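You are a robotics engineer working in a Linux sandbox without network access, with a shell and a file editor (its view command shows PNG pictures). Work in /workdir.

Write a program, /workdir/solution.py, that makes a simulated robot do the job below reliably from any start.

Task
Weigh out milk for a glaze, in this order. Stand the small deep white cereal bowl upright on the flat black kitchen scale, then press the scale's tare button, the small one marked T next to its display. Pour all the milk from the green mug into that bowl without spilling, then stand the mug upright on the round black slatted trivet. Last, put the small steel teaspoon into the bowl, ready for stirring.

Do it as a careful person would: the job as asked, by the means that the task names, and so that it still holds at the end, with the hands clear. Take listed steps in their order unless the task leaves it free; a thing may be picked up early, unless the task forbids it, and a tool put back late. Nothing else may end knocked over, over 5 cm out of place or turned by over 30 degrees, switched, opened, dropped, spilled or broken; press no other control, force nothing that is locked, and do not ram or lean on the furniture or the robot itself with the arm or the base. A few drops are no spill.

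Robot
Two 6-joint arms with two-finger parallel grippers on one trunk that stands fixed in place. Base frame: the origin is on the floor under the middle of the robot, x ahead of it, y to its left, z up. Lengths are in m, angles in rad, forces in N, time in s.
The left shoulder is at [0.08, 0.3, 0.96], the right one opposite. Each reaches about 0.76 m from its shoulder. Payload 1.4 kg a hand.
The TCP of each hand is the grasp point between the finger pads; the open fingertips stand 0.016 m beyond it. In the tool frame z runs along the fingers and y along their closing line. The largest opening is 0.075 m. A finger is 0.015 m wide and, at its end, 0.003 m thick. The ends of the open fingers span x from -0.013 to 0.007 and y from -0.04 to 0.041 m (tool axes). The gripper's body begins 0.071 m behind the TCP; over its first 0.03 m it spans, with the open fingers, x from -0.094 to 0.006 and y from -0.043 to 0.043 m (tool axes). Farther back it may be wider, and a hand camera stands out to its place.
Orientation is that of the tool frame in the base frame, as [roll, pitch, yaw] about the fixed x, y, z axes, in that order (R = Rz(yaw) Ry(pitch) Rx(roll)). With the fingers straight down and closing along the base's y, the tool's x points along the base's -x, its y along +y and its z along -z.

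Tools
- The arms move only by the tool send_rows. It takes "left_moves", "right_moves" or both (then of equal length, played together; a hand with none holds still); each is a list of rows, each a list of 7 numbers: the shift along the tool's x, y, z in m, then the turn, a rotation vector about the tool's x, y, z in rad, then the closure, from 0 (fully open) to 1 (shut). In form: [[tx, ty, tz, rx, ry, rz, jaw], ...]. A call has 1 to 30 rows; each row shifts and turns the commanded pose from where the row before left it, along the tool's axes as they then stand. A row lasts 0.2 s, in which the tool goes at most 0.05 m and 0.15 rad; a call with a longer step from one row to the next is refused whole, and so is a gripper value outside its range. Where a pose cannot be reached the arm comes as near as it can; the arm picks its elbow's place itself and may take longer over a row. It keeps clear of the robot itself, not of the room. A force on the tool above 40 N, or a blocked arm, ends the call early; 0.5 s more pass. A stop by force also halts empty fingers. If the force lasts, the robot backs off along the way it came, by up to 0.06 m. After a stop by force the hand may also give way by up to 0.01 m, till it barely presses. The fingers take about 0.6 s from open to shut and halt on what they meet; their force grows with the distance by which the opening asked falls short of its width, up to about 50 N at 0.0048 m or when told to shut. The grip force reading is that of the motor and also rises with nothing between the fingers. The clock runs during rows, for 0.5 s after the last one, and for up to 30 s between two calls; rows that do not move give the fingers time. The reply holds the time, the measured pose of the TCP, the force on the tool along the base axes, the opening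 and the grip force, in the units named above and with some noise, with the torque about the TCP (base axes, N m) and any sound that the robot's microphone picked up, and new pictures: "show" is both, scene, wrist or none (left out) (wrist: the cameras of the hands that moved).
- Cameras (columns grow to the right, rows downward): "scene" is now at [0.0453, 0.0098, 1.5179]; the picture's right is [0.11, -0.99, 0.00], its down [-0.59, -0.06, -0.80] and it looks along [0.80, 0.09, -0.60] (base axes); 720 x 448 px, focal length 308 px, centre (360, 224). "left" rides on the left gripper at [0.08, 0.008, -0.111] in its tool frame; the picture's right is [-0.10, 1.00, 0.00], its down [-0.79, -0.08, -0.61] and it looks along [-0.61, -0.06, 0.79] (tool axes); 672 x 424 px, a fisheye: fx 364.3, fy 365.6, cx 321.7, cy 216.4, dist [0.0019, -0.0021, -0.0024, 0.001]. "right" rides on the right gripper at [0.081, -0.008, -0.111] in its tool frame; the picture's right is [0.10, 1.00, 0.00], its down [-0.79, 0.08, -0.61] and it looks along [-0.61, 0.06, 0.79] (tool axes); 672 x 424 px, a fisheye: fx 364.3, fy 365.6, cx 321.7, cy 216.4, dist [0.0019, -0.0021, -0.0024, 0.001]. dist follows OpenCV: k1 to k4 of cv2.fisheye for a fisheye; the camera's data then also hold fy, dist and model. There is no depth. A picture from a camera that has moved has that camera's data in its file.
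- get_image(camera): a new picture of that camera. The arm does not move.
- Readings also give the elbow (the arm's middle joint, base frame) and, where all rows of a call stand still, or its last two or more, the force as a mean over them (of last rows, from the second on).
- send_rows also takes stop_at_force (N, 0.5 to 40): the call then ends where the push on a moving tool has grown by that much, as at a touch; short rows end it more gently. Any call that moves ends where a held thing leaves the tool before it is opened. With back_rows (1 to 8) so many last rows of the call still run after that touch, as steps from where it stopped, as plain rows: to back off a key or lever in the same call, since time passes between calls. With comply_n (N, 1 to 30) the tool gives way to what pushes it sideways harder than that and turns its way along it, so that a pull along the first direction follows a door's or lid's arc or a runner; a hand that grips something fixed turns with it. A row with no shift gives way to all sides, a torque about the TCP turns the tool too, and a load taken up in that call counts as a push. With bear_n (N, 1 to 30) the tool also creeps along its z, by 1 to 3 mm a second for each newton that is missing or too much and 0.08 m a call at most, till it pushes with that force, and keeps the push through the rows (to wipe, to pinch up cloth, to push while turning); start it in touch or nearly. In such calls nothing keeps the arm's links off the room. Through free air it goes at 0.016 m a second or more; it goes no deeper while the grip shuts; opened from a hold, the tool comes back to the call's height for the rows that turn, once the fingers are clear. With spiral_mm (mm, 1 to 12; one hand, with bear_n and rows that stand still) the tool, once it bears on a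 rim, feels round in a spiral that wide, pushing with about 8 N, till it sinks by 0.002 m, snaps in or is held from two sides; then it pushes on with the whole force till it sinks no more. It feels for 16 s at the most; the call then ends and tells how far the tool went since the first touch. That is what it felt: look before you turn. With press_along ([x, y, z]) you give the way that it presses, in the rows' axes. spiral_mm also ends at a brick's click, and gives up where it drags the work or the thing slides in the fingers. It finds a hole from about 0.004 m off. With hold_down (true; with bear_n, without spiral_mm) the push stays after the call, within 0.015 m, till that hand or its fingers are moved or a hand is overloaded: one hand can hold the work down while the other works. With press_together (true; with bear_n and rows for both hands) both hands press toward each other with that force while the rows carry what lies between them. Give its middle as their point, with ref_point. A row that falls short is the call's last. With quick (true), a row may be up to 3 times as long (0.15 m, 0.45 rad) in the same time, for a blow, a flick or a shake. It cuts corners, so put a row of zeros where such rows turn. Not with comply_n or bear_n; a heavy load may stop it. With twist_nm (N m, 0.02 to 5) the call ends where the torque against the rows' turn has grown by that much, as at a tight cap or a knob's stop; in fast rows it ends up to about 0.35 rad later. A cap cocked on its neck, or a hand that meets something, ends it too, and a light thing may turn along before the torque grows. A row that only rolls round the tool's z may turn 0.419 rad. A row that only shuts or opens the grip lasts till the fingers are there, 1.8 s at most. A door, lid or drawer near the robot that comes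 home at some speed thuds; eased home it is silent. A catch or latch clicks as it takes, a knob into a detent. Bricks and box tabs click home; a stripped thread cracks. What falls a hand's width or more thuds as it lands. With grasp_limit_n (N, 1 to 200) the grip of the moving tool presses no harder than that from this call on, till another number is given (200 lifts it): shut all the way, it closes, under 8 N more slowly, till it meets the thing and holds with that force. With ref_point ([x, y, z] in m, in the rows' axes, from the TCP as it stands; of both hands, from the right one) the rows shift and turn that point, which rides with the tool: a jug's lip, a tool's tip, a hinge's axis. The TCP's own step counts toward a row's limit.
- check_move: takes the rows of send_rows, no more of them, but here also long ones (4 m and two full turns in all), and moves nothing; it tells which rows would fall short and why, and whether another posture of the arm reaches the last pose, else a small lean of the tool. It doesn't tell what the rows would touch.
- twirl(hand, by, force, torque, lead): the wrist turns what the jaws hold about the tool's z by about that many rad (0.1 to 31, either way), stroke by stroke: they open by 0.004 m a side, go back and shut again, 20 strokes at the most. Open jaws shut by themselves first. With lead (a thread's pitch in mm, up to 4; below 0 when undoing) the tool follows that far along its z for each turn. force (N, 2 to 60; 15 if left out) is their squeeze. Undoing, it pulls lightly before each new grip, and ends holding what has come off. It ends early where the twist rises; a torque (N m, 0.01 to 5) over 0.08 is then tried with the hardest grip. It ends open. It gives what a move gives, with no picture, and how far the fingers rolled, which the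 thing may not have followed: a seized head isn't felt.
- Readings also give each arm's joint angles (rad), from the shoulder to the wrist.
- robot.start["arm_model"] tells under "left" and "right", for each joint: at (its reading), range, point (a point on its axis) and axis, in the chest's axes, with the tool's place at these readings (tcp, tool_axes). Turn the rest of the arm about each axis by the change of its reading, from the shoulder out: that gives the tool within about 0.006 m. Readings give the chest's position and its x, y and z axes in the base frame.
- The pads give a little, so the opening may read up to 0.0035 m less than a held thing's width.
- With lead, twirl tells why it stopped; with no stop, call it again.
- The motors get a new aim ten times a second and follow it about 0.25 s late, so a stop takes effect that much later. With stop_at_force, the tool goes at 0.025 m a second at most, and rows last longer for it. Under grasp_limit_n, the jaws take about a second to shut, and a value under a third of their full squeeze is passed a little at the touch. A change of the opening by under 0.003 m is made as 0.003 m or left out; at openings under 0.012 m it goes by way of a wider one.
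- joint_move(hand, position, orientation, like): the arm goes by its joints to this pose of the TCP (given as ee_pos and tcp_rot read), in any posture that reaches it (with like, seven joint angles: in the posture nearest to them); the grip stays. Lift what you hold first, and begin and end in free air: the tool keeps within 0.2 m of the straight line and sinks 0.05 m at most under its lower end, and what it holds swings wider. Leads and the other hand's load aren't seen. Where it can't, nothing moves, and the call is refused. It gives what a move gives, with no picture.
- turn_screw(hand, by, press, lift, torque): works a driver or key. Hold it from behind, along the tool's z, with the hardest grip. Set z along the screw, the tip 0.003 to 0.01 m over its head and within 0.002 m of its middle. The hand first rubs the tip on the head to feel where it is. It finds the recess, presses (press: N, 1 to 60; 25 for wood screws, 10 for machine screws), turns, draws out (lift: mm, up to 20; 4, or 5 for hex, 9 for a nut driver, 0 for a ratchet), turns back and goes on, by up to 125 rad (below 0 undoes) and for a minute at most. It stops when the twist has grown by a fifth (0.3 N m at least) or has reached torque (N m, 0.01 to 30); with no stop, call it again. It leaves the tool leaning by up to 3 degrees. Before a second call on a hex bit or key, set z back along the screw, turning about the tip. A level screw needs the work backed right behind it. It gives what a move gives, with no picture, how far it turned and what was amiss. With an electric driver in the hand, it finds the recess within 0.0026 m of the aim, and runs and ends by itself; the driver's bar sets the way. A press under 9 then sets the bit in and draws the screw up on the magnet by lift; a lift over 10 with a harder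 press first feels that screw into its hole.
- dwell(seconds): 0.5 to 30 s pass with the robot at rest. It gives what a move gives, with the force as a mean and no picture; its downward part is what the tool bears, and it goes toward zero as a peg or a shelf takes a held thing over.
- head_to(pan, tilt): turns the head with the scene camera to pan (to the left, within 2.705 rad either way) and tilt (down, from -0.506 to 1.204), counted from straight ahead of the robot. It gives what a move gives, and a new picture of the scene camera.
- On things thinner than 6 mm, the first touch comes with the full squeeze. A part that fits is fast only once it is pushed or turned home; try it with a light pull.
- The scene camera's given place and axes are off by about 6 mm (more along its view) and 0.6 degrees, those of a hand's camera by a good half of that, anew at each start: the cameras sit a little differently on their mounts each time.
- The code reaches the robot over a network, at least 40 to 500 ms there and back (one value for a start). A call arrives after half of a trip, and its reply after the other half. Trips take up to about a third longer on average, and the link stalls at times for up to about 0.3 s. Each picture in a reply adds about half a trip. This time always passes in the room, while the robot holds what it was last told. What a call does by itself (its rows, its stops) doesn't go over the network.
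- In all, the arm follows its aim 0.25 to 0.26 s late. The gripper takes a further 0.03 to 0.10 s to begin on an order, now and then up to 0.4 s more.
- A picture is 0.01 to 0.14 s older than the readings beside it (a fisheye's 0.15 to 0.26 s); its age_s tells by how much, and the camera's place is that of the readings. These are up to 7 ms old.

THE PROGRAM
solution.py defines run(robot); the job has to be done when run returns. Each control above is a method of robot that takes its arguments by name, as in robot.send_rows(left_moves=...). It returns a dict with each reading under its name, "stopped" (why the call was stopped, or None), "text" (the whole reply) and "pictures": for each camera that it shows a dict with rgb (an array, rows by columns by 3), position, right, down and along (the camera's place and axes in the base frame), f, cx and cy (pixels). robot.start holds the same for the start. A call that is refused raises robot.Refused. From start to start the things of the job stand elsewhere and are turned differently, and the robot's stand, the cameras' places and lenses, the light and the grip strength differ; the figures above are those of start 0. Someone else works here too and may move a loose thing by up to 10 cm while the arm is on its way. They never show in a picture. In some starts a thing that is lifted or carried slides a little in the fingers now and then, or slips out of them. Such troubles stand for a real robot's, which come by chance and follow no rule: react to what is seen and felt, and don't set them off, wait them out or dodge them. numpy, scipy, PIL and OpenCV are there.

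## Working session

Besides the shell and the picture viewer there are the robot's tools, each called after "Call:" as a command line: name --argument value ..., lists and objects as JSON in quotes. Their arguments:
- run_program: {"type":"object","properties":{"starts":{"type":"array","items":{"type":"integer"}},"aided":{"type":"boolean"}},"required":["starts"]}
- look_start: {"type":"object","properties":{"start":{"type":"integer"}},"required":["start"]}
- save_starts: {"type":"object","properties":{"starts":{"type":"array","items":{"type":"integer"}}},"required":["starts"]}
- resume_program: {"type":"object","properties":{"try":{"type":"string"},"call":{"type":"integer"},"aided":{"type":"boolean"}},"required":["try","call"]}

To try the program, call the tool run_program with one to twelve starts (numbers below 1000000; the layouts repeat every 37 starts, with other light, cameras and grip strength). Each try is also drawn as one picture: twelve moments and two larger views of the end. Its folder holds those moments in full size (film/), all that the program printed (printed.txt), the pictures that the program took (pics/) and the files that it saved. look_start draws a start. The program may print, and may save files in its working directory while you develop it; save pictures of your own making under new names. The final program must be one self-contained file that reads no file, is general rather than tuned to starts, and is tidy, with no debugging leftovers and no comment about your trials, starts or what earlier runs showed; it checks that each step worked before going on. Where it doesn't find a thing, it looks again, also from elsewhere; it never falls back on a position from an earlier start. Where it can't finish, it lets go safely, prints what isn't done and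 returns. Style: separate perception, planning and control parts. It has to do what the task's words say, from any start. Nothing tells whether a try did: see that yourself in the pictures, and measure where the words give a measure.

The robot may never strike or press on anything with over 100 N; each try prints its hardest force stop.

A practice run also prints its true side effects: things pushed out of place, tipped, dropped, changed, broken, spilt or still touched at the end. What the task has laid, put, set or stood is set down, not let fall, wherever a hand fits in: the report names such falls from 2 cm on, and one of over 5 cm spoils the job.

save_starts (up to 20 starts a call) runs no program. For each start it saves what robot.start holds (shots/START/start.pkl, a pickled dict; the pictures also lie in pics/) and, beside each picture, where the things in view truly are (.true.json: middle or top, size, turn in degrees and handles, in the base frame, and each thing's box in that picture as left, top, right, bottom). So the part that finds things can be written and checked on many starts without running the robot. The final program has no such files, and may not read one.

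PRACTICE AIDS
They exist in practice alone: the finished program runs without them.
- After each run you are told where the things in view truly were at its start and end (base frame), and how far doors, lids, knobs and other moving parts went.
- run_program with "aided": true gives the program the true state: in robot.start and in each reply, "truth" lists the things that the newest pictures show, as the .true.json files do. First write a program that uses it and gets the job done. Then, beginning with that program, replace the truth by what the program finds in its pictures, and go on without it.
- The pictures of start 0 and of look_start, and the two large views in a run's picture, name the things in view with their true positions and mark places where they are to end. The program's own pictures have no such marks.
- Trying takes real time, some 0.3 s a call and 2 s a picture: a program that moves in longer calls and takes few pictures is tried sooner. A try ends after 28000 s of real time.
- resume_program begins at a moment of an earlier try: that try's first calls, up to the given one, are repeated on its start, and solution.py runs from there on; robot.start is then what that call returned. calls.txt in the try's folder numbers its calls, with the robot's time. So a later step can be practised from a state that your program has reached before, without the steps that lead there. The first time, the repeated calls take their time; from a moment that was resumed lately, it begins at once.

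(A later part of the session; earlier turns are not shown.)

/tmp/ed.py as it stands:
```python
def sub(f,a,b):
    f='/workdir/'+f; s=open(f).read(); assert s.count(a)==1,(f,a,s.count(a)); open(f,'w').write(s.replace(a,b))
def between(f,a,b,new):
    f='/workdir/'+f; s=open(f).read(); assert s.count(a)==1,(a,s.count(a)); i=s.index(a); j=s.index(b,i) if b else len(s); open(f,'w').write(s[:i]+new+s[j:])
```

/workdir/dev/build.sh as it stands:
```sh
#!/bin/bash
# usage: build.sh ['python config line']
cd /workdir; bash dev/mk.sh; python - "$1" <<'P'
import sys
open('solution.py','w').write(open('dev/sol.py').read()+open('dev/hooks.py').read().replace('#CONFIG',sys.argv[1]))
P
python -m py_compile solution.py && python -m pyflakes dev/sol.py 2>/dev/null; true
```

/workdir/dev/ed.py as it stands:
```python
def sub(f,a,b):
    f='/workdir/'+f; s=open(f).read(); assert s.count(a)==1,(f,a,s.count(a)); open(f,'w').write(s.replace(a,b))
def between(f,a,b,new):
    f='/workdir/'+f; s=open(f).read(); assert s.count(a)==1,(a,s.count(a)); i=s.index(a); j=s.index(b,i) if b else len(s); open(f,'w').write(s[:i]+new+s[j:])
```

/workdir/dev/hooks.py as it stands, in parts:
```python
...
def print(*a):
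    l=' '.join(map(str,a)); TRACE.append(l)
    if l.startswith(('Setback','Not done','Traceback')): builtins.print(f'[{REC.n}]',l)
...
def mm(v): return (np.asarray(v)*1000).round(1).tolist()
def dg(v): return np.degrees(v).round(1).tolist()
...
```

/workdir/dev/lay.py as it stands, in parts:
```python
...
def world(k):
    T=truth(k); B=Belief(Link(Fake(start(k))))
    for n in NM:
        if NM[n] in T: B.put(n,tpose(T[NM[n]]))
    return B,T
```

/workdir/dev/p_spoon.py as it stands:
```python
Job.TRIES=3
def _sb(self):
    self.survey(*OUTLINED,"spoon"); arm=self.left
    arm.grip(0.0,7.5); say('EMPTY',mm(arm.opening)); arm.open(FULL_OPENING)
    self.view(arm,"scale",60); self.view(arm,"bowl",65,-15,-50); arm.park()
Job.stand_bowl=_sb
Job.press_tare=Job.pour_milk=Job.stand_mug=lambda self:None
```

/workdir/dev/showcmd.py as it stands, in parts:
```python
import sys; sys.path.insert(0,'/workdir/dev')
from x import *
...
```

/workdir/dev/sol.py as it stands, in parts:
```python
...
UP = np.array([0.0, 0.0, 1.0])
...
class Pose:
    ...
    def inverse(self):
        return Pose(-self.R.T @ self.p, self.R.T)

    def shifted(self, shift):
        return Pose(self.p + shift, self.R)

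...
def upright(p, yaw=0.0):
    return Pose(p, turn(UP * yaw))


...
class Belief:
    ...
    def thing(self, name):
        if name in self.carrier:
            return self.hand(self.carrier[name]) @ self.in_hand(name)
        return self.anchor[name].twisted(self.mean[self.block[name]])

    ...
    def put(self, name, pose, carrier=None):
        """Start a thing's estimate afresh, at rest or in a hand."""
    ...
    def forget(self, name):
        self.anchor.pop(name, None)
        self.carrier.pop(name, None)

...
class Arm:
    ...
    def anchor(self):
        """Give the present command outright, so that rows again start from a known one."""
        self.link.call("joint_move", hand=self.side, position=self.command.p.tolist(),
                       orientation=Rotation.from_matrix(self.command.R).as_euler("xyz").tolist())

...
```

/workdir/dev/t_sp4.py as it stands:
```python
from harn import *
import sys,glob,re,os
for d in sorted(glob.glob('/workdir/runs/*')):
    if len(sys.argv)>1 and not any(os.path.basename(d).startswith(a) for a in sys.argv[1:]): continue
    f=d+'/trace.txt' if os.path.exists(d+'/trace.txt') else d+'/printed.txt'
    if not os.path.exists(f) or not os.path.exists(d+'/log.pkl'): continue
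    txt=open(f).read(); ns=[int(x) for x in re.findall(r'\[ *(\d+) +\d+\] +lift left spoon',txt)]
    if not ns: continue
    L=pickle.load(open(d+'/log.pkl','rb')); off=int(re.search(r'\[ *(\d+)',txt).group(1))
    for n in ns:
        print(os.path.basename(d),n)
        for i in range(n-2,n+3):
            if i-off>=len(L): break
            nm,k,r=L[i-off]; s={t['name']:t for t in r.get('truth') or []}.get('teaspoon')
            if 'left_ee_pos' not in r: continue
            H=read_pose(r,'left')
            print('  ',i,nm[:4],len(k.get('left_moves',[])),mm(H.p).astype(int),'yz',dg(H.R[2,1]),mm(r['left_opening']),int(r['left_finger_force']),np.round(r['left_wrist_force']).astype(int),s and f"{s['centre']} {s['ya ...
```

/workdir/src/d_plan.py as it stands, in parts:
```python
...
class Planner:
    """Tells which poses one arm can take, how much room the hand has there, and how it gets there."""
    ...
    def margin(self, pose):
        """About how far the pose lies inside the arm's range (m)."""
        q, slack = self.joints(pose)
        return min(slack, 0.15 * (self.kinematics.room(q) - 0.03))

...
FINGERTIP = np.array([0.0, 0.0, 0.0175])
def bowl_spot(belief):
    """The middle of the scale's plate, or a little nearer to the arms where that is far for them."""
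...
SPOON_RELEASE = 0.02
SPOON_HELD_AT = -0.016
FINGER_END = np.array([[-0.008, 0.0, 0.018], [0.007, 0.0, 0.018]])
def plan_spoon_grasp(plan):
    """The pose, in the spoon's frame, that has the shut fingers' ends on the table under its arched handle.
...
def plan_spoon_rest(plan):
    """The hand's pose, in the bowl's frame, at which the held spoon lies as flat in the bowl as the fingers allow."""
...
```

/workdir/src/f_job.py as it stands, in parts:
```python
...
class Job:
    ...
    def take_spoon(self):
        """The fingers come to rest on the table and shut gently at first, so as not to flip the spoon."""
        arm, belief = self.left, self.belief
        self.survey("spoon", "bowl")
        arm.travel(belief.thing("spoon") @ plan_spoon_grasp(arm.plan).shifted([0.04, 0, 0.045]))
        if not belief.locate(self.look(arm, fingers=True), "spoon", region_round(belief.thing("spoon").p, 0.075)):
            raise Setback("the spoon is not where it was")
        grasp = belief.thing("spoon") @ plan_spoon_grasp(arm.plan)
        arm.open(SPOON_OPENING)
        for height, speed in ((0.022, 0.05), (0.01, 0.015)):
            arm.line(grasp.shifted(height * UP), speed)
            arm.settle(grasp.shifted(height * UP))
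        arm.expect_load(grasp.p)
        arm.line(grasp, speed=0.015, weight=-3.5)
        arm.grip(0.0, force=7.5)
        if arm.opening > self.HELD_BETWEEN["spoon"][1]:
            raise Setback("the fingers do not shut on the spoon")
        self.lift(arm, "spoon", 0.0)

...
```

Call:
run_program --starts '[15,22,14,27,31,23,36,17]' --aided true

```text
start 15: the program ran to its end; ended at 83 s after 40 calls; force stops 0; side effects: none; picture: runs/040_start15/film.png
truly, at the start (base frame, m): cereal bowl middle [0.589, 0.373, 0.914], turned -85.0 degrees; kitchen scale middle [0.673, 0.108, 0.889], turned -111.0 degrees; kitchen scale tare button middle [0.573, 0.087, 0.899], slid to -0.0 (shut 0.0, open 0.002); mug middle [0.712, -0.076, 0.927], turned 4.0 degrees; trivet middle [0.598, -0.255, 0.889], turned 30.0 degrees; teaspoon middle [0.49, 0.18, 0.887], turned 90.0 degrees
truly, at the end (base frame, m): cereal bowl middle [0.589, 0.373, 0.914], turned -85.0 degrees; kitchen scale middle [0.673, 0.108, 0.889], turned -111.0 degrees; kitchen scale tare button middle [0.573, 0.087, 0.899], slid to -0.0 (shut 0.0, open 0.002); mug middle [0.712, -0.076, 0.927], turned 4.0 degrees; trivet middle [0.598, -0.255, 0.889], turned 30.0 degrees; teaspoon middle [0.611, 0.401, 0.929], turned -128.0 degrees
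truly, parts that move: kitchen scale tare button slides from 0 (shut) to 2 (open) mm: -0 at the start, -0 to -0 on the way, -0 at the end; cutlery drawer slides from 0 (shut) to 400 (open) mm: 0 at the start, 0 to 0 on the way, 0 at the end
[ 40    83] cpu 6

start 22: the program ran to its end; ended at 79 s after 40 calls; force stops 0; side effects: none; picture: runs/040_start22/film.png
truly, at the start (base frame, m): cereal bowl middle [0.601, 0.35, 0.914], turned -114.0 degrees; kitchen scale middle [0.636, 0.05, 0.889], turned -90.0 degrees; kitchen scale tare button middle [0.55, -0.005, 0.899], slid to -0.0 (shut 0.0, open 0.002); mug middle [0.665, -0.116, 0.927], turned 11.0 degrees; trivet middle [0.63, -0.282, 0.889], turned -90.0 degrees; teaspoon middle [0.496, 0.13, 0.887], turned 90.0 degrees
truly, at the end (base frame, m): cereal bowl middle [0.601, 0.35, 0.914], turned -114.0 degrees; kitchen scale middle [0.636, 0.05, 0.889], turned -90.0 degrees; kitchen scale tare button middle [0.55, -0.005, 0.899], slid to -0.0 (shut 0.0, open 0.002); mug middle [0.665, -0.116, 0.927], turned 11.0 degrees; trivet middle [0.63, -0.282, 0.889], turned -90.0 degrees; teaspoon middle [0.625, 0.379, 0.93], turned -124.0 degrees
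truly, parts that move: kitchen scale tare button slides from 0 (shut) to 2 (open) mm: -0 at the start, -0 to -0 on the way, -0 at the end; cutlery drawer slides from 0 (shut) to 400 (open) mm: 0 at the start, 0 to 0 on the way, 0 at the end; utensil drawer slides from 0 (shut) to 400 (open) mm: 0 at the start, 0 to 0 on the way, 0 at the end
[ 40    79] cpu 6

start 14: the program ran to its end; ended at 97 s after 40 calls; force stops 0; side effects: none; picture: runs/040_start14/film.png
truly, at the start (base frame, m): cereal bowl middle [0.627, 0.37, 0.914], turned -12.0 degrees; kitchen scale middle [0.674, 0.14, 0.889], turned -95.0 degrees; kitchen scale tare button middle [0.584, 0.092, 0.899], slid to -0.0 (shut 0.0, open 0.002); mug middle [0.732, -0.111, 0.927], turned 12.0 degrees; trivet middle [0.551, -0.23, 0.889], turned 0.0 degrees; teaspoon middle [0.491, 0.18, 0.887], turned 90.0 degrees
truly, at the end (base frame, m): cereal bowl middle [0.627, 0.37, 0.914], turned -13.0 degrees; kitchen scale middle [0.674, 0.14, 0.889], turned -95.0 degrees; kitchen scale tare button middle [0.584, 0.092, 0.899], slid to -0.0 (shut 0.0, open 0.002); mug middle [0.732, -0.111, 0.927], turned 12.0 degrees; trivet middle [0.551, -0.23, 0.889], turned 0.0 degrees; teaspoon middle [0.646, 0.4, 0.929], turned -115.0 degrees
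truly, parts that move: kitchen scale tare button slides from 0 (shut) to 2 (open) mm: -0 at the start, -0 to -0 on the way, -0 at the end; cutlery drawer slides from 0 (shut) to 400 (open) mm: 0 at the start, 0 to 0 on the way, 0 at the end
[ 40    96] cpu 6

start 27: the program ran to its end; ended at 83 s after 44 calls; force stops 0; side effects: none; picture: runs/040_start27/film.png
truly, at the start (base frame, m): cereal bowl middle [0.619, 0.382, 0.914], turned -33.0 degrees; kitchen scale middle [0.66, 0.128, 0.889], turned -99.0 degrees; kitchen scale tare button middle [0.567, 0.087, 0.899], slid to -0.0 (shut 0.0, open 0.002); mug middle [0.706, -0.06, 0.927], turned 175.0 degrees; trivet middle [0.606, -0.243, 0.889], turned 17.0 degrees; teaspoon middle [0.493, 0.18, 0.887], turned 90.0 degrees
truly, at the end (base frame, m): cereal bowl middle [0.619, 0.382, 0.914], turned -33.0 degrees; kitchen scale middle [0.66, 0.128, 0.889], turned -99.0 degrees; kitchen scale tare button middle [0.567, 0.087, 0.899], slid to -0.0 (shut 0.0, open 0.002); mug middle [0.706, -0.06, 0.927], turned 175.0 degrees; trivet middle [0.606, -0.243, 0.889], turned 17.0 degrees; teaspoon middle [0.645, 0.359, 0.929], turned 127.0 degrees
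truly, parts that move: kitchen scale tare button slides from 0 (shut) to 2 (open) mm: -0 at the start, -0 to -0 on the way, -0 at the end; cutlery drawer slides from 0 (shut) to 400 (open) mm: 0 at the start, 0 to 0 on the way, 0 at the end
[ 44    83] cpu 6

start 31: the program ran to its end; ended at 81 s after 42 calls; force stops 0; side effects: none; picture: runs/040_start31/film.png
truly, at the start (base frame, m): cereal bowl middle [0.569, 0.383, 0.914], turned 14.0 degrees; kitchen scale middle [0.633, 0.1, 0.889], turned -90.0 degrees; kitchen scale tare button middle [0.547, 0.045, 0.899], slid to -0.0 (shut 0.0, open 0.002); mug middle [0.702, -0.151, 0.927], turned -95.0 degrees; trivet middle [0.553, -0.23, 0.889], turned 0.0 degrees; teaspoon middle [0.493, 0.18, 0.887], turned 90.0 degrees
truly, at the end (base frame, m): cereal bowl middle [0.569, 0.383, 0.914], turned 15.0 degrees; kitchen scale middle [0.633, 0.1, 0.889], turned -90.0 degrees; kitchen scale tare button middle [0.547, 0.045, 0.899], slid to -0.0 (shut 0.0, open 0.002); mug middle [0.702, -0.151, 0.927], turned -95.0 degrees; trivet middle [0.553, -0.23, 0.889], turned 0.0 degrees; teaspoon middle [0.591, 0.413, 0.929], turned -125.0 degrees
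truly, parts that move: kitchen scale tare button slides from 0 (shut) to 2 (open) mm: -0 at the start, -0 to -0 on the way, -0 at the end; cutlery drawer slides from 0 (shut) to 400 (open) mm: 0 at the start, 0 to 0 on the way, 0 at the end
[ 42    81] cpu 6

start 23: the program ran to its end; ended at 74 s after 39 calls; force stops 0; side effects: none; picture: runs/040_start23/film.png
truly, at the start (base frame, m): cereal bowl middle [0.637, 0.356, 0.914], turned 138.0 degrees; kitchen scale middle [0.68, 0.12, 0.889], turned -90.0 degrees; kitchen scale tare button middle [0.594, 0.065, 0.899], slid to -0.0 (shut 0.0, open 0.002); mug middle [0.673, -0.03, 0.927], turned 14.0 degrees; trivet middle [0.6, -0.21, 0.889], turned 0.0 degrees; teaspoon middle [0.504, 0.108, 0.887], turned 94.0 degrees
truly, at the end (base frame, m): cereal bowl middle [0.637, 0.356, 0.914], turned 138.0 degrees; kitchen scale middle [0.68, 0.12, 0.889], turned -90.0 degrees; kitchen scale tare button middle [0.594, 0.065, 0.899], slid to -0.0 (shut 0.0, open 0.002); mug middle [0.673, -0.03, 0.927], turned 14.0 degrees; trivet middle [0.6, -0.21, 0.889], turned 0.0 degrees; teaspoon middle [0.66, 0.327, 0.93], turned 126.0 degrees
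truly, parts that move: kitchen scale tare button slides from 0 (shut) to 2 (open) mm: -0 at the start, -0 to -0 on the way, -0 at the end; cutlery drawer slides from 0 (shut) to 400 (open) mm: 0 at the start, 0 to 0 on the way, 0 at the end
[ 39    74] cpu 6

start 36: the program ran to its end; ended at 79 s after 41 calls; force stops 0; side effects: none; picture: runs/040_start36/film.png
truly, at the start (base frame, m): cereal bowl middle [0.738, 0.218, 0.914], turned -15.0 degrees; kitchen scale middle [0.73, -0.006, 0.889], turned -90.0 degrees; kitchen scale tare button middle [0.644, -0.061, 0.899], slid to -0.0 (shut 0.0, open 0.002); mug middle [0.824, -0.231, 0.927], turned 10.0 degrees; trivet middle [0.65, -0.336, 0.889], turned 0.0 degrees; teaspoon middle [0.611, 0.185, 0.887], turned -93.0 degrees
truly, at the end (base frame, m): cereal bowl middle [0.738, 0.218, 0.914], turned -15.0 degrees; kitchen scale middle [0.73, -0.006, 0.889], turned -90.0 degrees; kitchen scale tare button middle [0.644, -0.061, 0.899], slid to -0.0 (shut 0.0, open 0.002); mug middle [0.824, -0.231, 0.927], turned 10.0 degrees; trivet middle [0.65, -0.336, 0.889], turned 0.0 degrees; teaspoon middle [0.754, 0.255, 0.93], turned -115.0 degrees
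truly, parts that move: kitchen scale tare button slides from 0 (shut) to 2 (open) mm: -0 at the start, -0 to -0 on the way, -0 at the end; cutlery drawer slides from 0 (shut) to 400 (open) mm: 0 at the start, 0 to 0 on the way, 0 at the end
[ 41    79] cpu 6

start 17: the program ran to its end; ended at 95 s after 44 calls; force stops 0; side effects: none; picture: runs/040_start17/film.png
truly, at the start (base frame, m): cereal bowl middle [0.68, 0.401, 0.914], turned -21.0 degrees; kitchen scale middle [0.68, 0.194, 0.889], turned -90.0 degrees; kitchen scale tare button middle [0.594, 0.139, 0.899], slid to -0.0 (shut 0.0, open 0.002); mug middle [0.62, 0.032, 0.927], turned 1.0 degrees; trivet middle [0.745, -0.147, 0.889], turned -131.0 degrees; teaspoon middle [0.554, 0.403, 0.887], turned -92.0 degrees
truly, at the end (base frame, m): cereal bowl middle [0.68, 0.401, 0.914], turned -21.0 degrees; kitchen scale middle [0.68, 0.194, 0.889], turned -90.0 degrees; kitchen scale tare button middle [0.594, 0.139, 0.899], slid to -0.0 (shut 0.0, open 0.002); mug middle [0.62, 0.032, 0.927], turned 1.0 degrees; trivet middle [0.745, -0.147, 0.889], turned -131.0 degrees; teaspoon middle [0.699, 0.37, 0.929], turned 110.0 degrees
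truly, parts that move: kitchen scale tare button slides from 0 (shut) to 2 (open) mm: -0 at the start, -0 to -0 on the way, -0 at the end; cutlery drawer slides from 0 (shut) to 400 (open) mm: 0 at the start, 0 to 0 on the way, 0 at the end
[ 44    95] cpu 7
```

```bash
cd /workdir; for r in runs/040*; do echo $r; grep -E "tip in|opening|true|steel|lag|Setback" $r/trace.txt | cut -c1-140; done; cd dev; sed -i 's/range(n-5,n+4)/range(n-2,n+3)/' t_sp4.py; python t_sp4.py 040 | cut -c1-150
```

```text
runs/040_start14
[ 22    53]   tip in spoon frame [-12.0, 4.8, 4.4] force [-0.8, 0.8, 5.4] 4
[ 24    57]   true (5, 0.906)
[ 24    57]   -> opening 6.5 weight 0.0
[ 38    90] steel_in_bowl 0.05915252630581098 (0.0s)
runs/040_start15
[ 22    46]   tip in spoon frame [-14.1, -1.0, 5.4] force [2.9, -0.7, 3.8] 0
[ 24    49]   true (2, 0.913)
[ 24    49]   -> opening 6.6 weight 0.0
[ 38    78] steel_in_bowl 0.06007604562737642 (0.0s)
runs/040_start17
[ 25    55]   tip in spoon frame [-14.0, -0.4, 4.1] force [5.9, 2.9, 4.7] 0
[ 27    59]   true (1, 0.913)
[ 27    59]   -> opening 6.2 weight 0.0
[ 30    72] lag left [-0.3, 2.2, 9.8] [-0.1, -1.0, 0.5, -1.0, 0.1, -0.2] lead [0.2, -0.8, -0.6, -0.5, 0.3, -0.3]
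[ 42    89] steel_in_bowl 0.10598160963124467 (0.0s)
runs/040_start22
[ 21    43]   tip in spoon frame [-13.0, 0.3, 7.2] force [-1.8, 1.6, 2.0] 1
[ 23    46]   true (1, 0.908)
[ 23    46]   -> opening 6.5 weight 0.0
[ 38    74] steel_in_bowl 0.060290074888615035 (0.0s)
runs/040_start23
[ 22    46]   tip in spoon frame [-13.3, -2.0, 4.9] force [3.1, -2.5, 4.9] 2
[ 24    49]   true (3, 0.911)
[ 24    49]   -> opening 6.0 weight 0.0
[ 37    69] steel_in_bowl 0.08209308939235946 (0.0s)
runs/040_start27
[ 27    53]   tip in spoon frame [-15.7, -1.9, 3.6] force [-1.7, 0.9, 1.8] 0
[ 29    57]   true (1, 0.919)
[ 29    57]   -> opening 6.8 weight 0.0
[ 30    62] lag left [-0.2, -1.1, 10.5] [0.1, 0.3, -2.5, 0.8, -0.1, 0.3] lead [-0.1, -0.8, -0.7, -0.5, -0.4, 0.3]
[ 42    78] steel_in_bowl 0.09252061806806332 (0.0s)
runs/040_start31
[ 24    46]   tip in spoon frame [-13.2, 0.9, 5.0] force [-0.4, 0.0, 3.2] 1
[ 26    49]   true (1, 0.912)
[ 26    49]   -> opening 6.6 weight 0.0
[ 28    59] lag left [-0.5, 0.7, 10.9] [-0.1, -0.9, -0.6, -0.4, -0.1, -0.3] lead [-0.2, -0.8, -0.7, -0.5, -0.3, 0.3]
[ 40    76] steel_in_bowl 0.05858375201440895 (0.0s)
runs/040_start36
[ 23    46]   tip in spoon frame [-13.8, 1.0, 7.2] force [0.2, 0.4, 3.3] 4
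[ 25    50]   true (77, 0.904)
[ 25    50]   -> opening 2.2 weight 0.0
[ 39    73] steel_in_bowl 0.0371599203715992 (0.0s)
040_start14 22
   20 send 6 [490 165 905] yz 3.9 21.4 0 [ 2 -1  2] [0.491, 0.18, 0.887] 90.0 tilt 0 foot [0.88, 0.894]
   21 send 8 [490 163 898] yz 4.5 21.4 0 [ 7 -4  9] [0.491, 0.18, 0.887] 90.0 tilt 0 foot [0.88, 0.894]
   22 send 2 [484 165 897] yz 3.1 6.6 24 [-1  1  5] [0.485, 0.18, 0.887] 89.0 tilt 4 foot [0.879, 0.896]
   23 send 2 [484 165 897] yz 3.1 6.6 25 [-1  0  5] [0.485, 0.18, 0.887] 89.0 tilt 4 foot [0.879, 0.896]
   24 send 9 [490 162 927] yz 3.8 6.5 25 [-6  3 -2] [0.491, 0.177, 0.915] 89.0 tilt 5 foot [0.906, 0.924]
040_start15 22
   20 send 3 [490 163 904] yz 1.3 21.5 0 [ 0  0 -2] [0.49, 0.18, 0.887] 90.0 tilt 0 foot [0.88, 0.894]
   21 send 8 [491 162 896] yz 2.1 21.5 0 [ 6 -3  5] [0.49, 0.18, 0.887] 90.0 tilt 0 foot [0.88, 0.894]
   22 send 2 [489 162 895] yz 1.5 7.0 24 [ 3 -1  4] [0.49, 0.18, 0.887] 90.0 tilt 0 foot [0.88, 0.894]
   23 send 2 [489 162 895] yz 1.5 7.0 24 [ 3 -2  5] [0.49, 0.18, 0.887] 90.0 tilt 0 foot [0.88, 0.894]
   24 send 9 [491 161 932] yz 3.8 6.6 23 [ 4 -2 -1] [0.493, 0.178, 0.922] 90.0 tilt 2 foot [0.913, 0.931]
040_start17 25
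   23 send 3 [554 421 904] yz -12.3 20.7 0 [8 3 2] [0.554, 0.403, 0.887] -92.0 tilt 0 foot [0.88, 0.894]
   24 send 8 [552 424 898] yz -12.2 20.7 0 [10  6  5] [0.554, 0.403, 0.887] -92.0 tilt 0 foot [0.88, 0.894]
   25 send 2 [551 423 897] yz -11.9 6.2 34 [6 3 5] [0.553, 0.403, 0.887] -93.0 tilt 0 foot [0.88, 0.894]
   26 send 2 [551 423 897] yz -11.9 6.2 34 [5 2 5] [0.553, 0.403, 0.887] -93.0 tilt 0 foot [0.88, 0.894]
   27 send 9 [551 423 931] yz -13.1 6.2 34 [-11  -5  -3] [0.554, 0.403, 0.921] -93.0 tilt 1 foot [0.913, 0.929]
040_start22 21
   19 send 5 [498 102 906] yz 9.4 21.3 0 [ 5 -4  1] [0.496, 0.13, 0.887] 90.0 tilt 0 foot [0.88, 0.894]
   20 send 8 [497 102 904] yz 10.2 21.1 0 [ 0 -1  4] [0.496, 0.13, 0.887] 90.0 tilt 0 foot [0.88, 0.894]
   21 send 2 [495 102 903] yz 9.7 6.5 33 [-2  2  2] [0.494, 0.13, 0.887] 91.0 tilt 1 foot [0.88, 0.894]
   22 send 2 [495 102 903] yz 9.7 6.5 33 [-2  1  3] [0.494, 0.13, 0.887] 91.0 tilt 1 foot [0.88, 0.894]
   23 send 9 [498 103 932] yz 9.7 6.5 34 [ 2 -1  1] [0.496, 0.129, 0.916] 91.0 tilt 1 foot [0.908, 0.923]
040_start23 22
   20 send 6 [508  83 907] yz 16.0 20.8 0 [ 5 -4  1] [0.504, 0.108, 0.887] 94.0 tilt 0 foot [0.88, 0.894]
   21 send 8 [506  83 903] yz 16.3 20.5 0 [-4  3  4] [0.504, 0.108, 0.887] 94.0 tilt 0 foot [0.88, 0.894]
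   22 send 2 [506  82 901] yz 16.2 6.0 36 [ 3 -2  5] [0.505, 0.108, 0.887] 96.0 tilt 2 foot [0.879, 0.895]
   23 send 2 [506  82 901] yz 16.2 6.0 37 [ 3 -2  4] [0.505, 0.108, 0.887] 96.0 tilt 2 foot [0.879, 0.895]
   24 send 9 [502  85 935] yz 17.1 6.0 37 [ 3 -2 -1] [0.501, 0.11, 0.919] 97.0 tilt 3 foot [0.911, 0.928]
040_start27 27
   25 send 3 [490 160 906] yz 4.5 20.4 0 [ 0 -1  0] [0.493, 0.18, 0.887] 90.0 tilt 0 foot [0.88, 0.894]
   26 send 8 [489 157 895] yz 4.4 20.4 0 [ 3 -2  5] [0.493, 0.18, 0.887] 90.0 tilt 0 foot [0.88, 0.894]
   27 send 2 [487 159 894] yz 3.8 6.8 38 [-2  1  2] [0.493, 0.18, 0.887] 91.0 tilt 0 foot [0.88, 0.894]
   28 send 2 [487 159 894] yz 3.8 6.8 39 [-2  0  2] [0.493, 0.18, 0.887] 91.0 tilt 0 foot [0.88, 0.894]
   29 send 9 [488 159 935] yz 4.9 6.8 38 [-2  1 -1] [0.495, 0.18, 0.927] 91.0 tilt 1 foot [0.919, 0.935]
040_start31 24
   22 send 3 [493 154 906] yz 2.2 21.1 0 [-1  0 -1] [0.493, 0.18, 0.887] 90.0 tilt 0 foot [0.88, 0.894]
   23 send 8 [492 154 899] yz 2.3 21.1 0 [ 4 -2  4] [0.493, 0.18, 0.887] 90.0 tilt 0 foot [0.88, 0.894]
   24 send 2 [490 154 898] yz 1.9 6.6 41 [0 0 3] [0.492, 0.18, 0.887] 88.0 tilt 1 foot [0.88, 0.894]
   25 send 2 [490 154 898] yz 1.9 6.6 42 [0 0 3] [0.492, 0.18, 0.887] 88.0 tilt 1 foot [0.88, 0.894]
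   26 send 9 [492 153 933] yz 3.9 6.6 42 [-5  3 -3] [0.495, 0.178, 0.92] 88.0 tilt 1 foot [0.912, 0.929]
040_start36 23
   21 send 6 [612 207 904] yz -10.7 21.0 0 [ 8 -1  1] [0.611, 0.185, 0.887] -93.0 tilt 0 foot [0.88, 0.894]
   22 send 8 [610 209 901] yz -11.0 21.0 0 [ 8 -1  4] [0.611, 0.185, 0.887] -93.0 tilt 0 foot [0.88, 0.894]
   23 send 2 [608 208 899] yz -10.4 6.2 31 [0 0 3] [0.609, 0.185, 0.887] -91.0 tilt 4 foot [0.879, 0.895]
   24 send 2 [608 208 899] yz -10.4 6.2 31 [0 1 4] [0.609, 0.185, 0.887] -91.0 tilt 4 foot [0.879, 0.895]
   25 send 9 [605 209 936] yz -11.1 2.2 11 [-6  0 -2] [0.605, 0.187, 0.92] -97.0 tilt 77 foot [0.904, 0.936]
```

```bash
cd /workdir; sed -i 's/arm.grip(0.0, force=7.5)/arm.grip(0.004, force=7.5)/' src/f_job.py; dev/build.sh "$(cat dev/p_spoon.py)"
```

```text
(no output)
```

Call:
run_program --starts '[36,10,28,18]' --aided true

```text
start 36: the program ran to its end; ended at 174 s after 82 calls; force stops 0; side effects: teaspoon was dropped, not set down; teaspoon was let fall 10 cm into its place; picture: runs/041_start36/film.png
truly, at the start (base frame, m): cereal bowl middle [0.738, 0.218, 0.914], turned -15.0 degrees; kitchen scale middle [0.73, -0.006, 0.889], turned -90.0 degrees; kitchen scale tare button middle [0.644, -0.061, 0.899], slid to -0.0 (shut 0.0, open 0.002); mug middle [0.824, -0.231, 0.927], turned 10.0 degrees; trivet middle [0.65, -0.336, 0.889], turned 0.0 degrees; teaspoon middle [0.611, 0.185, 0.887], turned -93.0 degrees
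truly, at the end (base frame, m): cereal bowl middle [0.778, 0.308, 0.914], turned -17.0 degrees; kitchen scale middle [0.73, -0.006, 0.889], turned -90.0 degrees; kitchen scale tare button middle [0.644, -0.061, 0.899], slid to -0.0 (shut 0.0, open 0.002); mug middle [0.824, -0.231, 0.927], turned 10.0 degrees; trivet middle [0.65, -0.336, 0.889], turned 0.0 degrees; teaspoon middle [0.756, 0.233, 0.888], turned 169.0 degrees
truly, parts that move: kitchen scale tare button slides from 0 (shut) to 2 (open) mm: -0 at the start, -0 to -0 on the way, -0 at the end; cutlery drawer slides from 0 (shut) to 400 (open) mm: 0 at the start, 0 to 0 on the way, 0 at the end
[11] Setback: the bowl is not where it was.
[40] Setback: send_rows was stopped: stopped in row 30 (left hand): the held thing left the tool; the commanded pose is now the measured one.
[60] Setback: the spoon is not where it was.
[75] Setback: the spoon is not where it was.
[82] Not done: put the teaspoon into the bowl.
[ 82   174] cpu 13

start 10: the program ran to its end; ended at 121 s after 60 calls; force stops 0; side effects: none; picture: runs/041_start10/film.png
truly, at the start (base frame, m): cereal bowl middle [0.569, 0.382, 0.914], turned 48.0 degrees; kitchen scale middle [0.638, 0.1, 0.889], turned -90.0 degrees; kitchen scale tare button middle [0.552, 0.045, 0.899], slid to -0.0 (shut 0.0, open 0.002); mug middle [0.734, -0.15, 0.927], turned -153.0 degrees; trivet middle [0.551, -0.22, 0.889], turned 3.0 degrees; teaspoon middle [0.498, 0.18, 0.887], turned 90.0 degrees
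truly, at the end (base frame, m): cereal bowl middle [0.613, 0.356, 0.914], turned 49.0 degrees; kitchen scale middle [0.638, 0.1, 0.889], turned -90.0 degrees; kitchen scale tare button middle [0.552, 0.045, 0.899], slid to -0.0 (shut 0.0, open 0.002); mug middle [0.734, -0.15, 0.927], turned -153.0 degrees; trivet middle [0.551, -0.22, 0.889], turned 3.0 degrees; teaspoon middle [0.639, 0.383, 0.929], turned -129.0 degrees
truly, parts that move: kitchen scale tare button slides from 0 (shut) to 2 (open) mm: -0 at the start, -0 to -0 on the way, -0 at the end; cutlery drawer slides from 0 (shut) to 400 (open) mm: 0 at the start, 0 to 0 on the way, 0 at the end
[11] Setback: the bowl is not where it was.
[ 60   121] cpu 7

start 28: the program ran to its end; ended at 59 s after 31 calls; force stops 0; side effects: teaspoon is still touched; picture: runs/041_start28/film.png
truly, at the start (base frame, m): cereal bowl middle [0.633, 0.361, 0.914], turned 32.0 degrees; kitchen scale middle [0.699, 0.082, 0.889], turned -86.0 degrees; kitchen scale tare button middle [0.617, 0.021, 0.899], slid to -0.0 (shut 0.0, open 0.002); mug middle [0.531, -0.083, 0.927], turned 165.0 degrees; trivet middle [0.572, -0.266, 0.889], turned -69.0 degrees; teaspoon middle [0.551, 0.139, 0.887], turned 93.0 degrees
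truly, at the end (base frame, m): cereal bowl middle [0.717, 0.403, 0.914], turned 28.0 degrees; kitchen scale middle [0.699, 0.082, 0.889], turned -86.0 degrees; kitchen scale tare button middle [0.617, 0.021, 0.899], slid to -0.0 (shut 0.0, open 0.002); mug middle [0.531, -0.083, 0.927], turned 165.0 degrees; trivet middle [0.572, -0.266, 0.889], turned -69.0 degrees; teaspoon middle [0.631, 0.33, 1.012], turned 147.0 degrees; tongs middle [0.913, 0.334, 0.895], turned 2.0 degrees; wooden spoon middle [0.917, 0.405, 0.888], turned -2.0 degrees; cutlery drawer middle [0.731, 0.099, 0.725], slid to 0.0 (shut 0.0, open 0.4); ladle middle [0.907, 0.495, 0.924], turned 3.0 degrees
truly, parts that move: kitchen scale tare button slides from 0 (shut) to 2 (open) mm: -0 at the start, -0 to -0 on the way, -0 at the end; cutlery drawer slides from 0 (shut) to 400 (open) mm: 0 at the start, 0 to 0 on the way, 0 at the end
[31] Traceback (most recent call last):
  File "solution.py", line 2040, in run
    try: job.do()
         ~~~~~~^^
  File "solution.py", line 1859, in do
    while steps and self.attempt(steps[0][1]):
                    ~~~~~~~~~~~~^^^^^^^^^^^^^
  File "solution.py", line 1829, in attempt
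    step()
    ~~~~^^
  File "solution.py", line 2007, in g
    checkpoint(self,n); return f(self)
                               ~^^^^^^
  File "solution.py", line 1793, in lay_spoon
    self.look(arm, "bowl")
    ~~~~~~~~~^^^^^^^^^^^^^
  File "solution.py", line 1533, in look
    found = any(belief.locate(picture, name, region_round(place, 0.12)) for picture in pictures)
  File "solution.py", line 1533, in <genexpr>
    found = any(belief.locate(picture, name, region_round(place, 0.12)) for picture in pictures)
                ~~~~~~~~~~~~~^^^^^^^^^^^^^^^^^^^^^^^^^^^^^^^^^^^^^^^^^^
  File "solution.py", line 1953, in locate
    r=_locate(self,pic,name,region); overlay(self,pic)
                                     ~~~~~~~^^^^^^^^^^
  File "solution.py", line 1934, in overlay
    im=B.link.reply['pictures'][pic.source]['rgb'][...,::-1].copy(); im[pic.free<.5]=im[pic.free<.5]//4*3
       ~~~~~~~~~~~~~~~~~~~~~~~~^^^^^^^^^^^^
KeyError: 'left'

[ 31    59] cpu 5

start 18: the program ran to its end; ended at 97 s after 52 calls; force stops 0; side effects: none; picture: runs/041_start18/film.png
truly, at the start (base frame, m): cereal bowl middle [0.679, 0.306, 0.914], turned 83.0 degrees; kitchen scale middle [0.713, 0.105, 0.889], turned -84.0 degrees; kitchen scale tare button middle [0.633, 0.042, 0.899], slid to -0.0 (shut 0.0, open 0.002); mug middle [0.751, -0.079, 0.927], turned 29.0 degrees; trivet middle [0.622, -0.285, 0.889], turned 161.0 degrees; teaspoon middle [0.551, 0.124, 0.887], turned 76.0 degrees; cutlery drawer middle [0.731, 0.049, 0.725], slid to 0.0 (shut 0.0, open 0.4)
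truly, at the end (base frame, m): cereal bowl middle [0.679, 0.306, 0.914], turned 83.0 degrees; kitchen scale middle [0.713, 0.105, 0.889], turned -84.0 degrees; kitchen scale tare button middle [0.633, 0.042, 0.899], slid to -0.0 (shut 0.0, open 0.002); mug middle [0.751, -0.079, 0.927], turned 29.0 degrees; trivet middle [0.622, -0.285, 0.889], turned 161.0 degrees; teaspoon middle [0.697, 0.274, 0.929], turned 120.0 degrees
truly, parts that move: kitchen scale tare button slides from 0 (shut) to 2 (open) mm: -0 at the start, -0 to -0 on the way, -0 at the end; cutlery drawer slides from 0 (shut) to 400 (open) mm: 0 at the start, 0 to 0 on the way, 0 at the end
[17] Setback: the spoon is not where it was.
[ 52    96] cpu 7
```

```bash
cd /workdir; for r in runs/041*; do echo $r; grep -E "tip in|opening|true|steel|lag|Setback" $r/trace.txt | cut -c1-140; done; cd dev; python t_sp4.py 041 | cut -c1-150
```

```text
runs/041_start10
Setback: the bowl is not where it was.
[ 31    63]  lag left [9.7, -4.4, -1.2] [-0.1, -0.0, -0.0, -2.7, -0.0, 0.1] lead [0.2, 0.8, -0.6, 0.5, 0.3, 0.3]
[ 41    78]   tip in spoon frame [-13.4, 1.4, 3.2] force [0.8, 0.1, 1.6] 8
[ 43    87]   lag left [10.3, -7.7, 3.9] [0.0, -0.3, -0.9, -2.4, -0.7, 0.1] lead [0.1, -1.4, -0.0, 1.1, 0.1, 0.1]
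[ 43    87]   true (14, 0.909)
[ 43    87]   -> opening 6.5 weight 0.0
[ 58   116] steel_in_bowl 0.06047966631908238 (0.0s)
runs/041_start18
Setback: the spoon is not where it was.
[ 33    65]   tip in spoon frame [-13.8, 0.1, 6.9] force [-3.8, 1.6, 2.0] 3
[ 35    69]   true (3, 0.908)
[ 35    69]   -> opening 6.2 weight 0.0
[ 37    75] lag left [0.2, -1.2, 11.7] [0.0, -0.0, -2.0, 0.5, -0.2, 0.3] lead [-0.1, -0.8, -0.7, -0.5, -0.3, 0.3]
[ 50    91] steel_in_bowl 0.08455777798843492 (0.0s)
runs/041_start28
[ 25    49]   tip in spoon frame [-15.0, -1.4, 5.8] force [-3.4, 2.1, 2.3] 8
[ 27    52]   true (72, 0.895)
[ 27    52]   -> opening 1.6 weight 0.0
runs/041_start36
Setback: the bowl is not where it was.
[ 31    62]  lag left [-1.7, -2.0, -8.4] [0.1, 0.4, 1.0, -0.3, -0.3, 0.1] lead [-0.2, 0.8, -0.6, 0.5, -0.3, 0.3]
[ 37    72]   tip in spoon frame [-13.9, -0.9, 5.1] force [3.4, 0.0, 5.0] 1
[ 39    80]   true (74, 0.872)
[ 39    80]   -> opening 1.1 weight 0.0
Setback: send_rows was stopped: stopped in row 30 (left hand): the held thing left the tool; the commanded pose is now the measured one.
[ 42    93]   lag left [-1.0, -0.7, -9.7] [0.1, 0.0, 1.5, -0.3, -0.1, 0.0] lead [-0.2, -0.8, 0.6, 0.5, -0.3, -0.3]
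[ 53   110] steel_in_bowl 0.00037918286093468573 (0.0s)
[ 55   116] steel_in_bowl 0.0 (0.0s)
Setback: the spoon is not where it was.
[ 68   144] steel_in_bowl 0.0005687742914020287 (0.0s)
[ 70   150] steel_in_bowl 0.0 (0.0s)
Setback: the spoon is not where it was.
041_start10 41
   39 send 3 [502 150 904] yz 3.4 21.4 0 [ 6 -4  0] [0.496, 0.18, 0.887] 90.0 tilt 13 foot [0.877, 0.898]
   40 send 8 [495 153 896] yz 1.8 21.4 0 [ 7 -5  4] [0.496, 0.18, 0.887] 90.0 tilt 13 foot [0.877, 0.898]
   41 send 2 [495 152 896] yz 1.8 6.5 17 [1 0 2] [0.498, 0.18, 0.887] 87.0 tilt 8 foot [0.878, 0.897]
   42 send 2 [495 152 896] yz 1.8 6.5 17 [0 1 2] [0.498, 0.18, 0.887] 87.0 tilt 8 foot [0.878, 0.897]
   43 send 9 [509 145 935] yz 7.5 6.5 16 [-4  2 -4] [0.513, 0.171, 0.923] 87.0 tilt 14 foot [0.909, 0.937]
041_start18 33
   31 send 6 [557 195 903] yz 6.9 20.6 0 [ 6 -2  2] [0.559, 0.213, 0.887] 79.0 tilt 0 foot [0.88, 0.894]
   32 send 8 [557 195 899] yz 7.2 20.6 0 [-5  2  2] [0.559, 0.213, 0.887] 79.0 tilt 0 foot [0.88, 0.894]
   33 send 2 [555 195 898] yz 6.7 6.2 39 [-4  2  2] [0.558, 0.213, 0.887] 80.0 tilt 3 foot [0.879, 0.895]
   34 send 2 [555 195 898] yz 6.7 6.2 39 [-4  2  2] [0.558, 0.213, 0.887] 80.0 tilt 3 foot [0.879, 0.895]
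   35 send 9 [557 195 927] yz 6.2 6.2 38 [-9  2 -2] [0.559, 0.212, 0.916] 81.0 tilt 3 foot [0.908, 0.924]
041_start28 25
   23 send 3 [552 122 907] yz 19.4 20.5 0 [ 4 -3  1] [0.551, 0.139, 0.887] 93.0 tilt 0 foot [0.88, 0.894]
   24 send 8 [550 122 900] yz 19.2 20.5 0 [ 4 -3  7] [0.551, 0.139, 0.887] 93.0 tilt 0 foot [0.88, 0.894]
   25 send 2 [550 121 897] yz 18.8 6.5 9 [-3  2  2] [0.549, 0.139, 0.887] 98.0 tilt 8 foot [0.878, 0.896]
   26 send 2 [550 121 897] yz 18.8 5.8 59 [-4  1  4] [0.549, 0.139, 0.887] 98.0 tilt 8 foot [0.878, 0.896]
   27 send 9 [542 127 925] yz 18.8 1.6 60 [-1  0 -3] [0.538, 0.143, 0.916] 106.0 tilt 72 foot [0.895, 0.936]
041_start36 37
   35 send 6 [613 206 906] yz -11.1 21.3 0 [-7  0 -1] [0.611, 0.185, 0.887] -93.0 tilt 0 foot [0.88, 0.894]
   36 send 8 [613 207 900] yz -11.4 21.3 0 [-4  0  2] [0.611, 0.185, 0.887] -93.0 tilt 0 foot [0.88, 0.894]
   37 send 2 [610 207 899] yz -10.7 6.4 21 [3 0 5] [0.611, 0.185, 0.887] -92.0 tilt 1 foot [0.88, 0.894]
   38 send 2 [610 207 899] yz -10.8 6.4 21 [2 0 5] [0.611, 0.185, 0.887] -92.0 tilt 1 foot [0.88, 0.894]
   39 send 9 [604 208 938] yz -11.6 1.1 49 [-2  0 -2] [0.606, 0.188, 0.91] -96.0 tilt 74 foot [0.872, 0.948]
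```

```bash
cd /workdir; python - <<'E'
import sys; sys.path.insert(0,'/workdir/dev')
from ed import *
sub('dev/hooks.py',"im=B.link.reply['pictures'][pic.source]['rgb'][...,::-1].copy();","im=pic.rgb[...,::-1].astype(np.uint8).copy();")
sub('src/d_plan.py','SPOON_HELD_AT = -0.016','SPOON_HELD_AT = 0.007')
E
dev/mk.sh; cd dev; cat > t_spg.py <<'E'
from lay import *
for k in range(37):
    B,T=world(k); L,R=Planner('left',B),Planner('right',B)
    spot=bowl_spot(B); B.put('bowl',upright(spot)); B.put('mug',B.thing('trivet').shifted(.018*UP))
    g=plan_spoon_grasp(L); P=B.thing('spoon')@g; y=P.R[:,1]
    o=[k,'near up',dg(np.arcsin(-np.sign(y[0])*y[2])),'lean',dg(np.arcsin(g.R[2,0]))]
    B.forget('spoon'); B.anchor['spoon']=g.inverse(); B.carrier['spoon']='left'
    try:
        r=B.thing('bowl')@plan_spoon_rest(L); s=r@g.inverse(); print(*o,'slope',dg(np.arcsin(-s.R[2,0])),'pitch',dg(np.arcsin(-r.R[2,2])),'tip',mm(r@FINGERTIP-spot),'sp tip',mm(s@[.07,0,.01]-spot),'tilt',dg(s.tilt),'m',mm(L.margin(r)),flush=True)
    except Setback as e: print(*o,e)
E
OMP_NUM_THREADS=1 python t_spg.py
```

```text
0 near up -8.0 lean 11.9 slope 55.8 pitch 30.0 tip [ 10.2 -15.3  60.5] sp tip [-3.4 20.7 11.5] tilt 66.0 m 30.6
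1 near up -8.0 lean 11.9 slope 55.8 pitch 30.0 tip [  9.5 -15.7  60.5] sp tip [-2.5 20.8 11.5] tilt 66.0 m 22.7
2 near up -12.0 lean 11.7 slope 55.6 pitch 30.0 tip [  9.1 -16.4  60.2] sp tip [-1.8 20.9 11.5] tilt 64.1 m 23.5
3 near up 8.0 lean 11.9 slope 38.1 pitch 48.0 tip [ -3.5 -31.6  44.2] sp tip [ 4.3 20.9 11.9] tilt 46.5 m 19.8
4 near up -4.0 lean 12.0 slope 56.9 pitch 30.0 tip [16.6  4.8 61.3] sp tip [-15.7 -13.9  11.5] tilt 68.7 m 21.5
5 near up 4.0 lean 12.0 slope 47.2 pitch 36.0 tip [20.9 12.6 54.6] sp tip [-14.1 -15.8  11.7] tilt 66.2 m 28.4
6 near up -8.0 lean 11.9 slope 49.3 pitch 36.0 tip [ 12.  -20.2  55.6] sp tip [-4.7 20.6 11.7] tilt 59.1 m 31.1
7 near up -8.0 lean 11.9 slope 44.1 pitch 42.0 tip [  3.  -28.1  49.5] sp tip [ 0.9 21.2 11.8] tilt 62.3 m 26.1
8 near up -4.0 lean 12.0 slope 50.4 pitch 36.0 tip [  5.3 -21.9  56.5] sp tip [ 1.8 21.  11.6] tilt 62.1 m 22.0
9 near up -4.0 lean 12.0 slope 43.3 pitch 42.0 tip [  5.1 -27.2  50.6] sp tip [ 1.3 21.2 11.8] tilt 54.5 m 22.9
10 near up -0.0 lean 12.0 slope 37.6 pitch 48.0 tip [ -5.2 -30.8  45.5] sp tip [ 7.8 19.9 11.9] tilt 50.4 m 21.9
11 near up -4.0 lean 12.0 slope 38.1 pitch 48.0 tip [ -4.4 -31.6  44.1] sp tip [ 5.2 20.7 11.9] tilt 53.6 m 21.3
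12 near up 8.0 lean 11.9 slope 53.4 pitch 30.0 tip [18.3  6.7 59.4] sp tip [-15.5 -14.2  11.6] tilt 74.4 m 19.1
13 near up -4.0 lean 12.0 slope 56.9 pitch 30.0 tip [16.8  8.3 59.7] sp tip [-15.5 -14.1  11.5] tilt 72.4 m 26.2
14 near up -0.0 lean 12.0 slope 40.8 pitch 42.0 tip [ 10.8 -26.9  48.9] sp tip [-3.  21.1 11.8] tilt 57.0 m 22.5
15 near up -0.0 lean 12.0 slope 46.8 pitch 36.0 tip [  9.6 -22.8  54.2] sp tip [-2.2 21.1 11.7] tilt 63.5 m 26.1
16 near up 8.0 lean 11.9 slope 46.8 pitch 36.0 tip [17.1 17.6 54.3] sp tip [ -9.7 -18.9  11.7] tilt 68.3 m 17.9
17 near up -8.0 lean 11.9 slope 37.1 pitch 48.0 tip [18.7 25.7 44.7] sp tip [ -8.9 -19.5  11.9] tilt 45.4 m 21.5
18 near up -8.0 lean 11.9 slope 55.8 pitch 30.0 tip [  9.8 -15.6  60.5] sp tip [-2.9 20.8 11.5] tilt 66.0 m 30.4
19 near up 0.0 lean 12.0 slope 40.8 pitch 42.0 tip [18.4 22.3 48.9] sp tip [ -9.3 -19.2  11.8] tilt 57.0 m 23.8
20 near up 4.0 lean 12.0 slope 40.8 pitch 42.0 tip [23.1 17.4 49. ] sp tip [-13.5 -16.5  11.8] tilt 59.5 m 25.4
21 near up -4.0 lean 12.0 slope 43.3 pitch 42.0 tip [  5.7 -27.1  50.6] sp tip [ 0.8 21.3 11.8] tilt 54.5 m 18.9
22 near up -4.0 lean 12.0 slope 43.3 pitch 42.0 tip [  2.  -27.6  50.6] sp tip [ 3.7 21.  11.8] tilt 54.5 m 25.7
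23 near up -12.0 lean 11.7 slope 50.4 pitch 36.0 tip [ 11.3 -19.9  56.2] sp tip [-4.1 20.7 11.6] tilt 58.4 m 29.6
24 near up 8.0 lean 11.9 slope 53.8 pitch 30.0 tip [18.2  6.3 59.7] sp tip [-15.8 -13.9  11.6] tilt 74.2 m 17.6
25 near up 8.0 lean 11.9 slope 50.1 pitch 36.0 tip [19.8 10.2 56.6] sp tip [-14.7 -15.2  11.6] tilt 68.3 m 27.0
26 near up -4.0 lean 12.0 slope 44.1 pitch 42.0 tip [23.3 16.1 49.5] sp tip [-15.7 -14.4  11.8] tilt 59.9 m 20.3
27 near up -0.0 lean 12.0 slope 40.8 pitch 42.0 tip [ 10.7 -26.9  48.9] sp tip [-2.9 21.1 11.8] tilt 57.0 m 21.1
28 near up -16.0 lean 11.5 slope 56.9 pitch 30.0 tip [17.1  8.3 59.7] sp tip [-15.  -14.6  11.5] tilt 78.4 m 24.2
29 near up -8.0 lean 11.9 slope 49.3 pitch 36.0 tip [ 11.8 -20.3  55.6] sp tip [-4.5 20.7 11.7] tilt 59.1 m 28.4
30 near up 4.0 lean 12.0 slope 49.9 pitch 36.0 tip [ 11.6 -19.3  56.4] sp tip [-4.6 20.6 11.7] tilt 65.9 m 18.9
31 near up -0.0 lean 12.0 slope 37.6 pitch 48.0 tip [  2.9 -31.1  45.5] sp tip [ 2.4 21.3 11.9] tilt 50.4 m 23.8
32 near up 0.0 lean 12.0 slope 46.8 pitch 36.0 tip [20.5 13.8 54.2] sp tip [-13.4 -16.5  11.7] tilt 63.5 m 19.9
33 near up -12.0 lean 11.7 slope 50.4 pitch 36.0 tip [16.7 17.3 54.7] sp tip [-11.2 -17.9  11.6] tilt 70.7 m 19.2
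34 near up -12.0 lean 11.7 slope 50.4 pitch 36.0 tip [  5.3 -22.3  56.2] sp tip [ 1.9 21.  11.6] tilt 58.4 m 18.5
35 near up 8.0 lean 11.9 slope 46.8 pitch 36.0 tip [20.5 13.5 54.3] sp tip [-13.5 -16.3  11.7] tilt 68.3 m 28.3
36 near up -12.0 lean 11.7 slope 59.6 pitch 24.0 tip [  1.3 -16.4  62. ] sp tip [ 6.9 19.7 11.5] tilt 81.9 m 12.2
```

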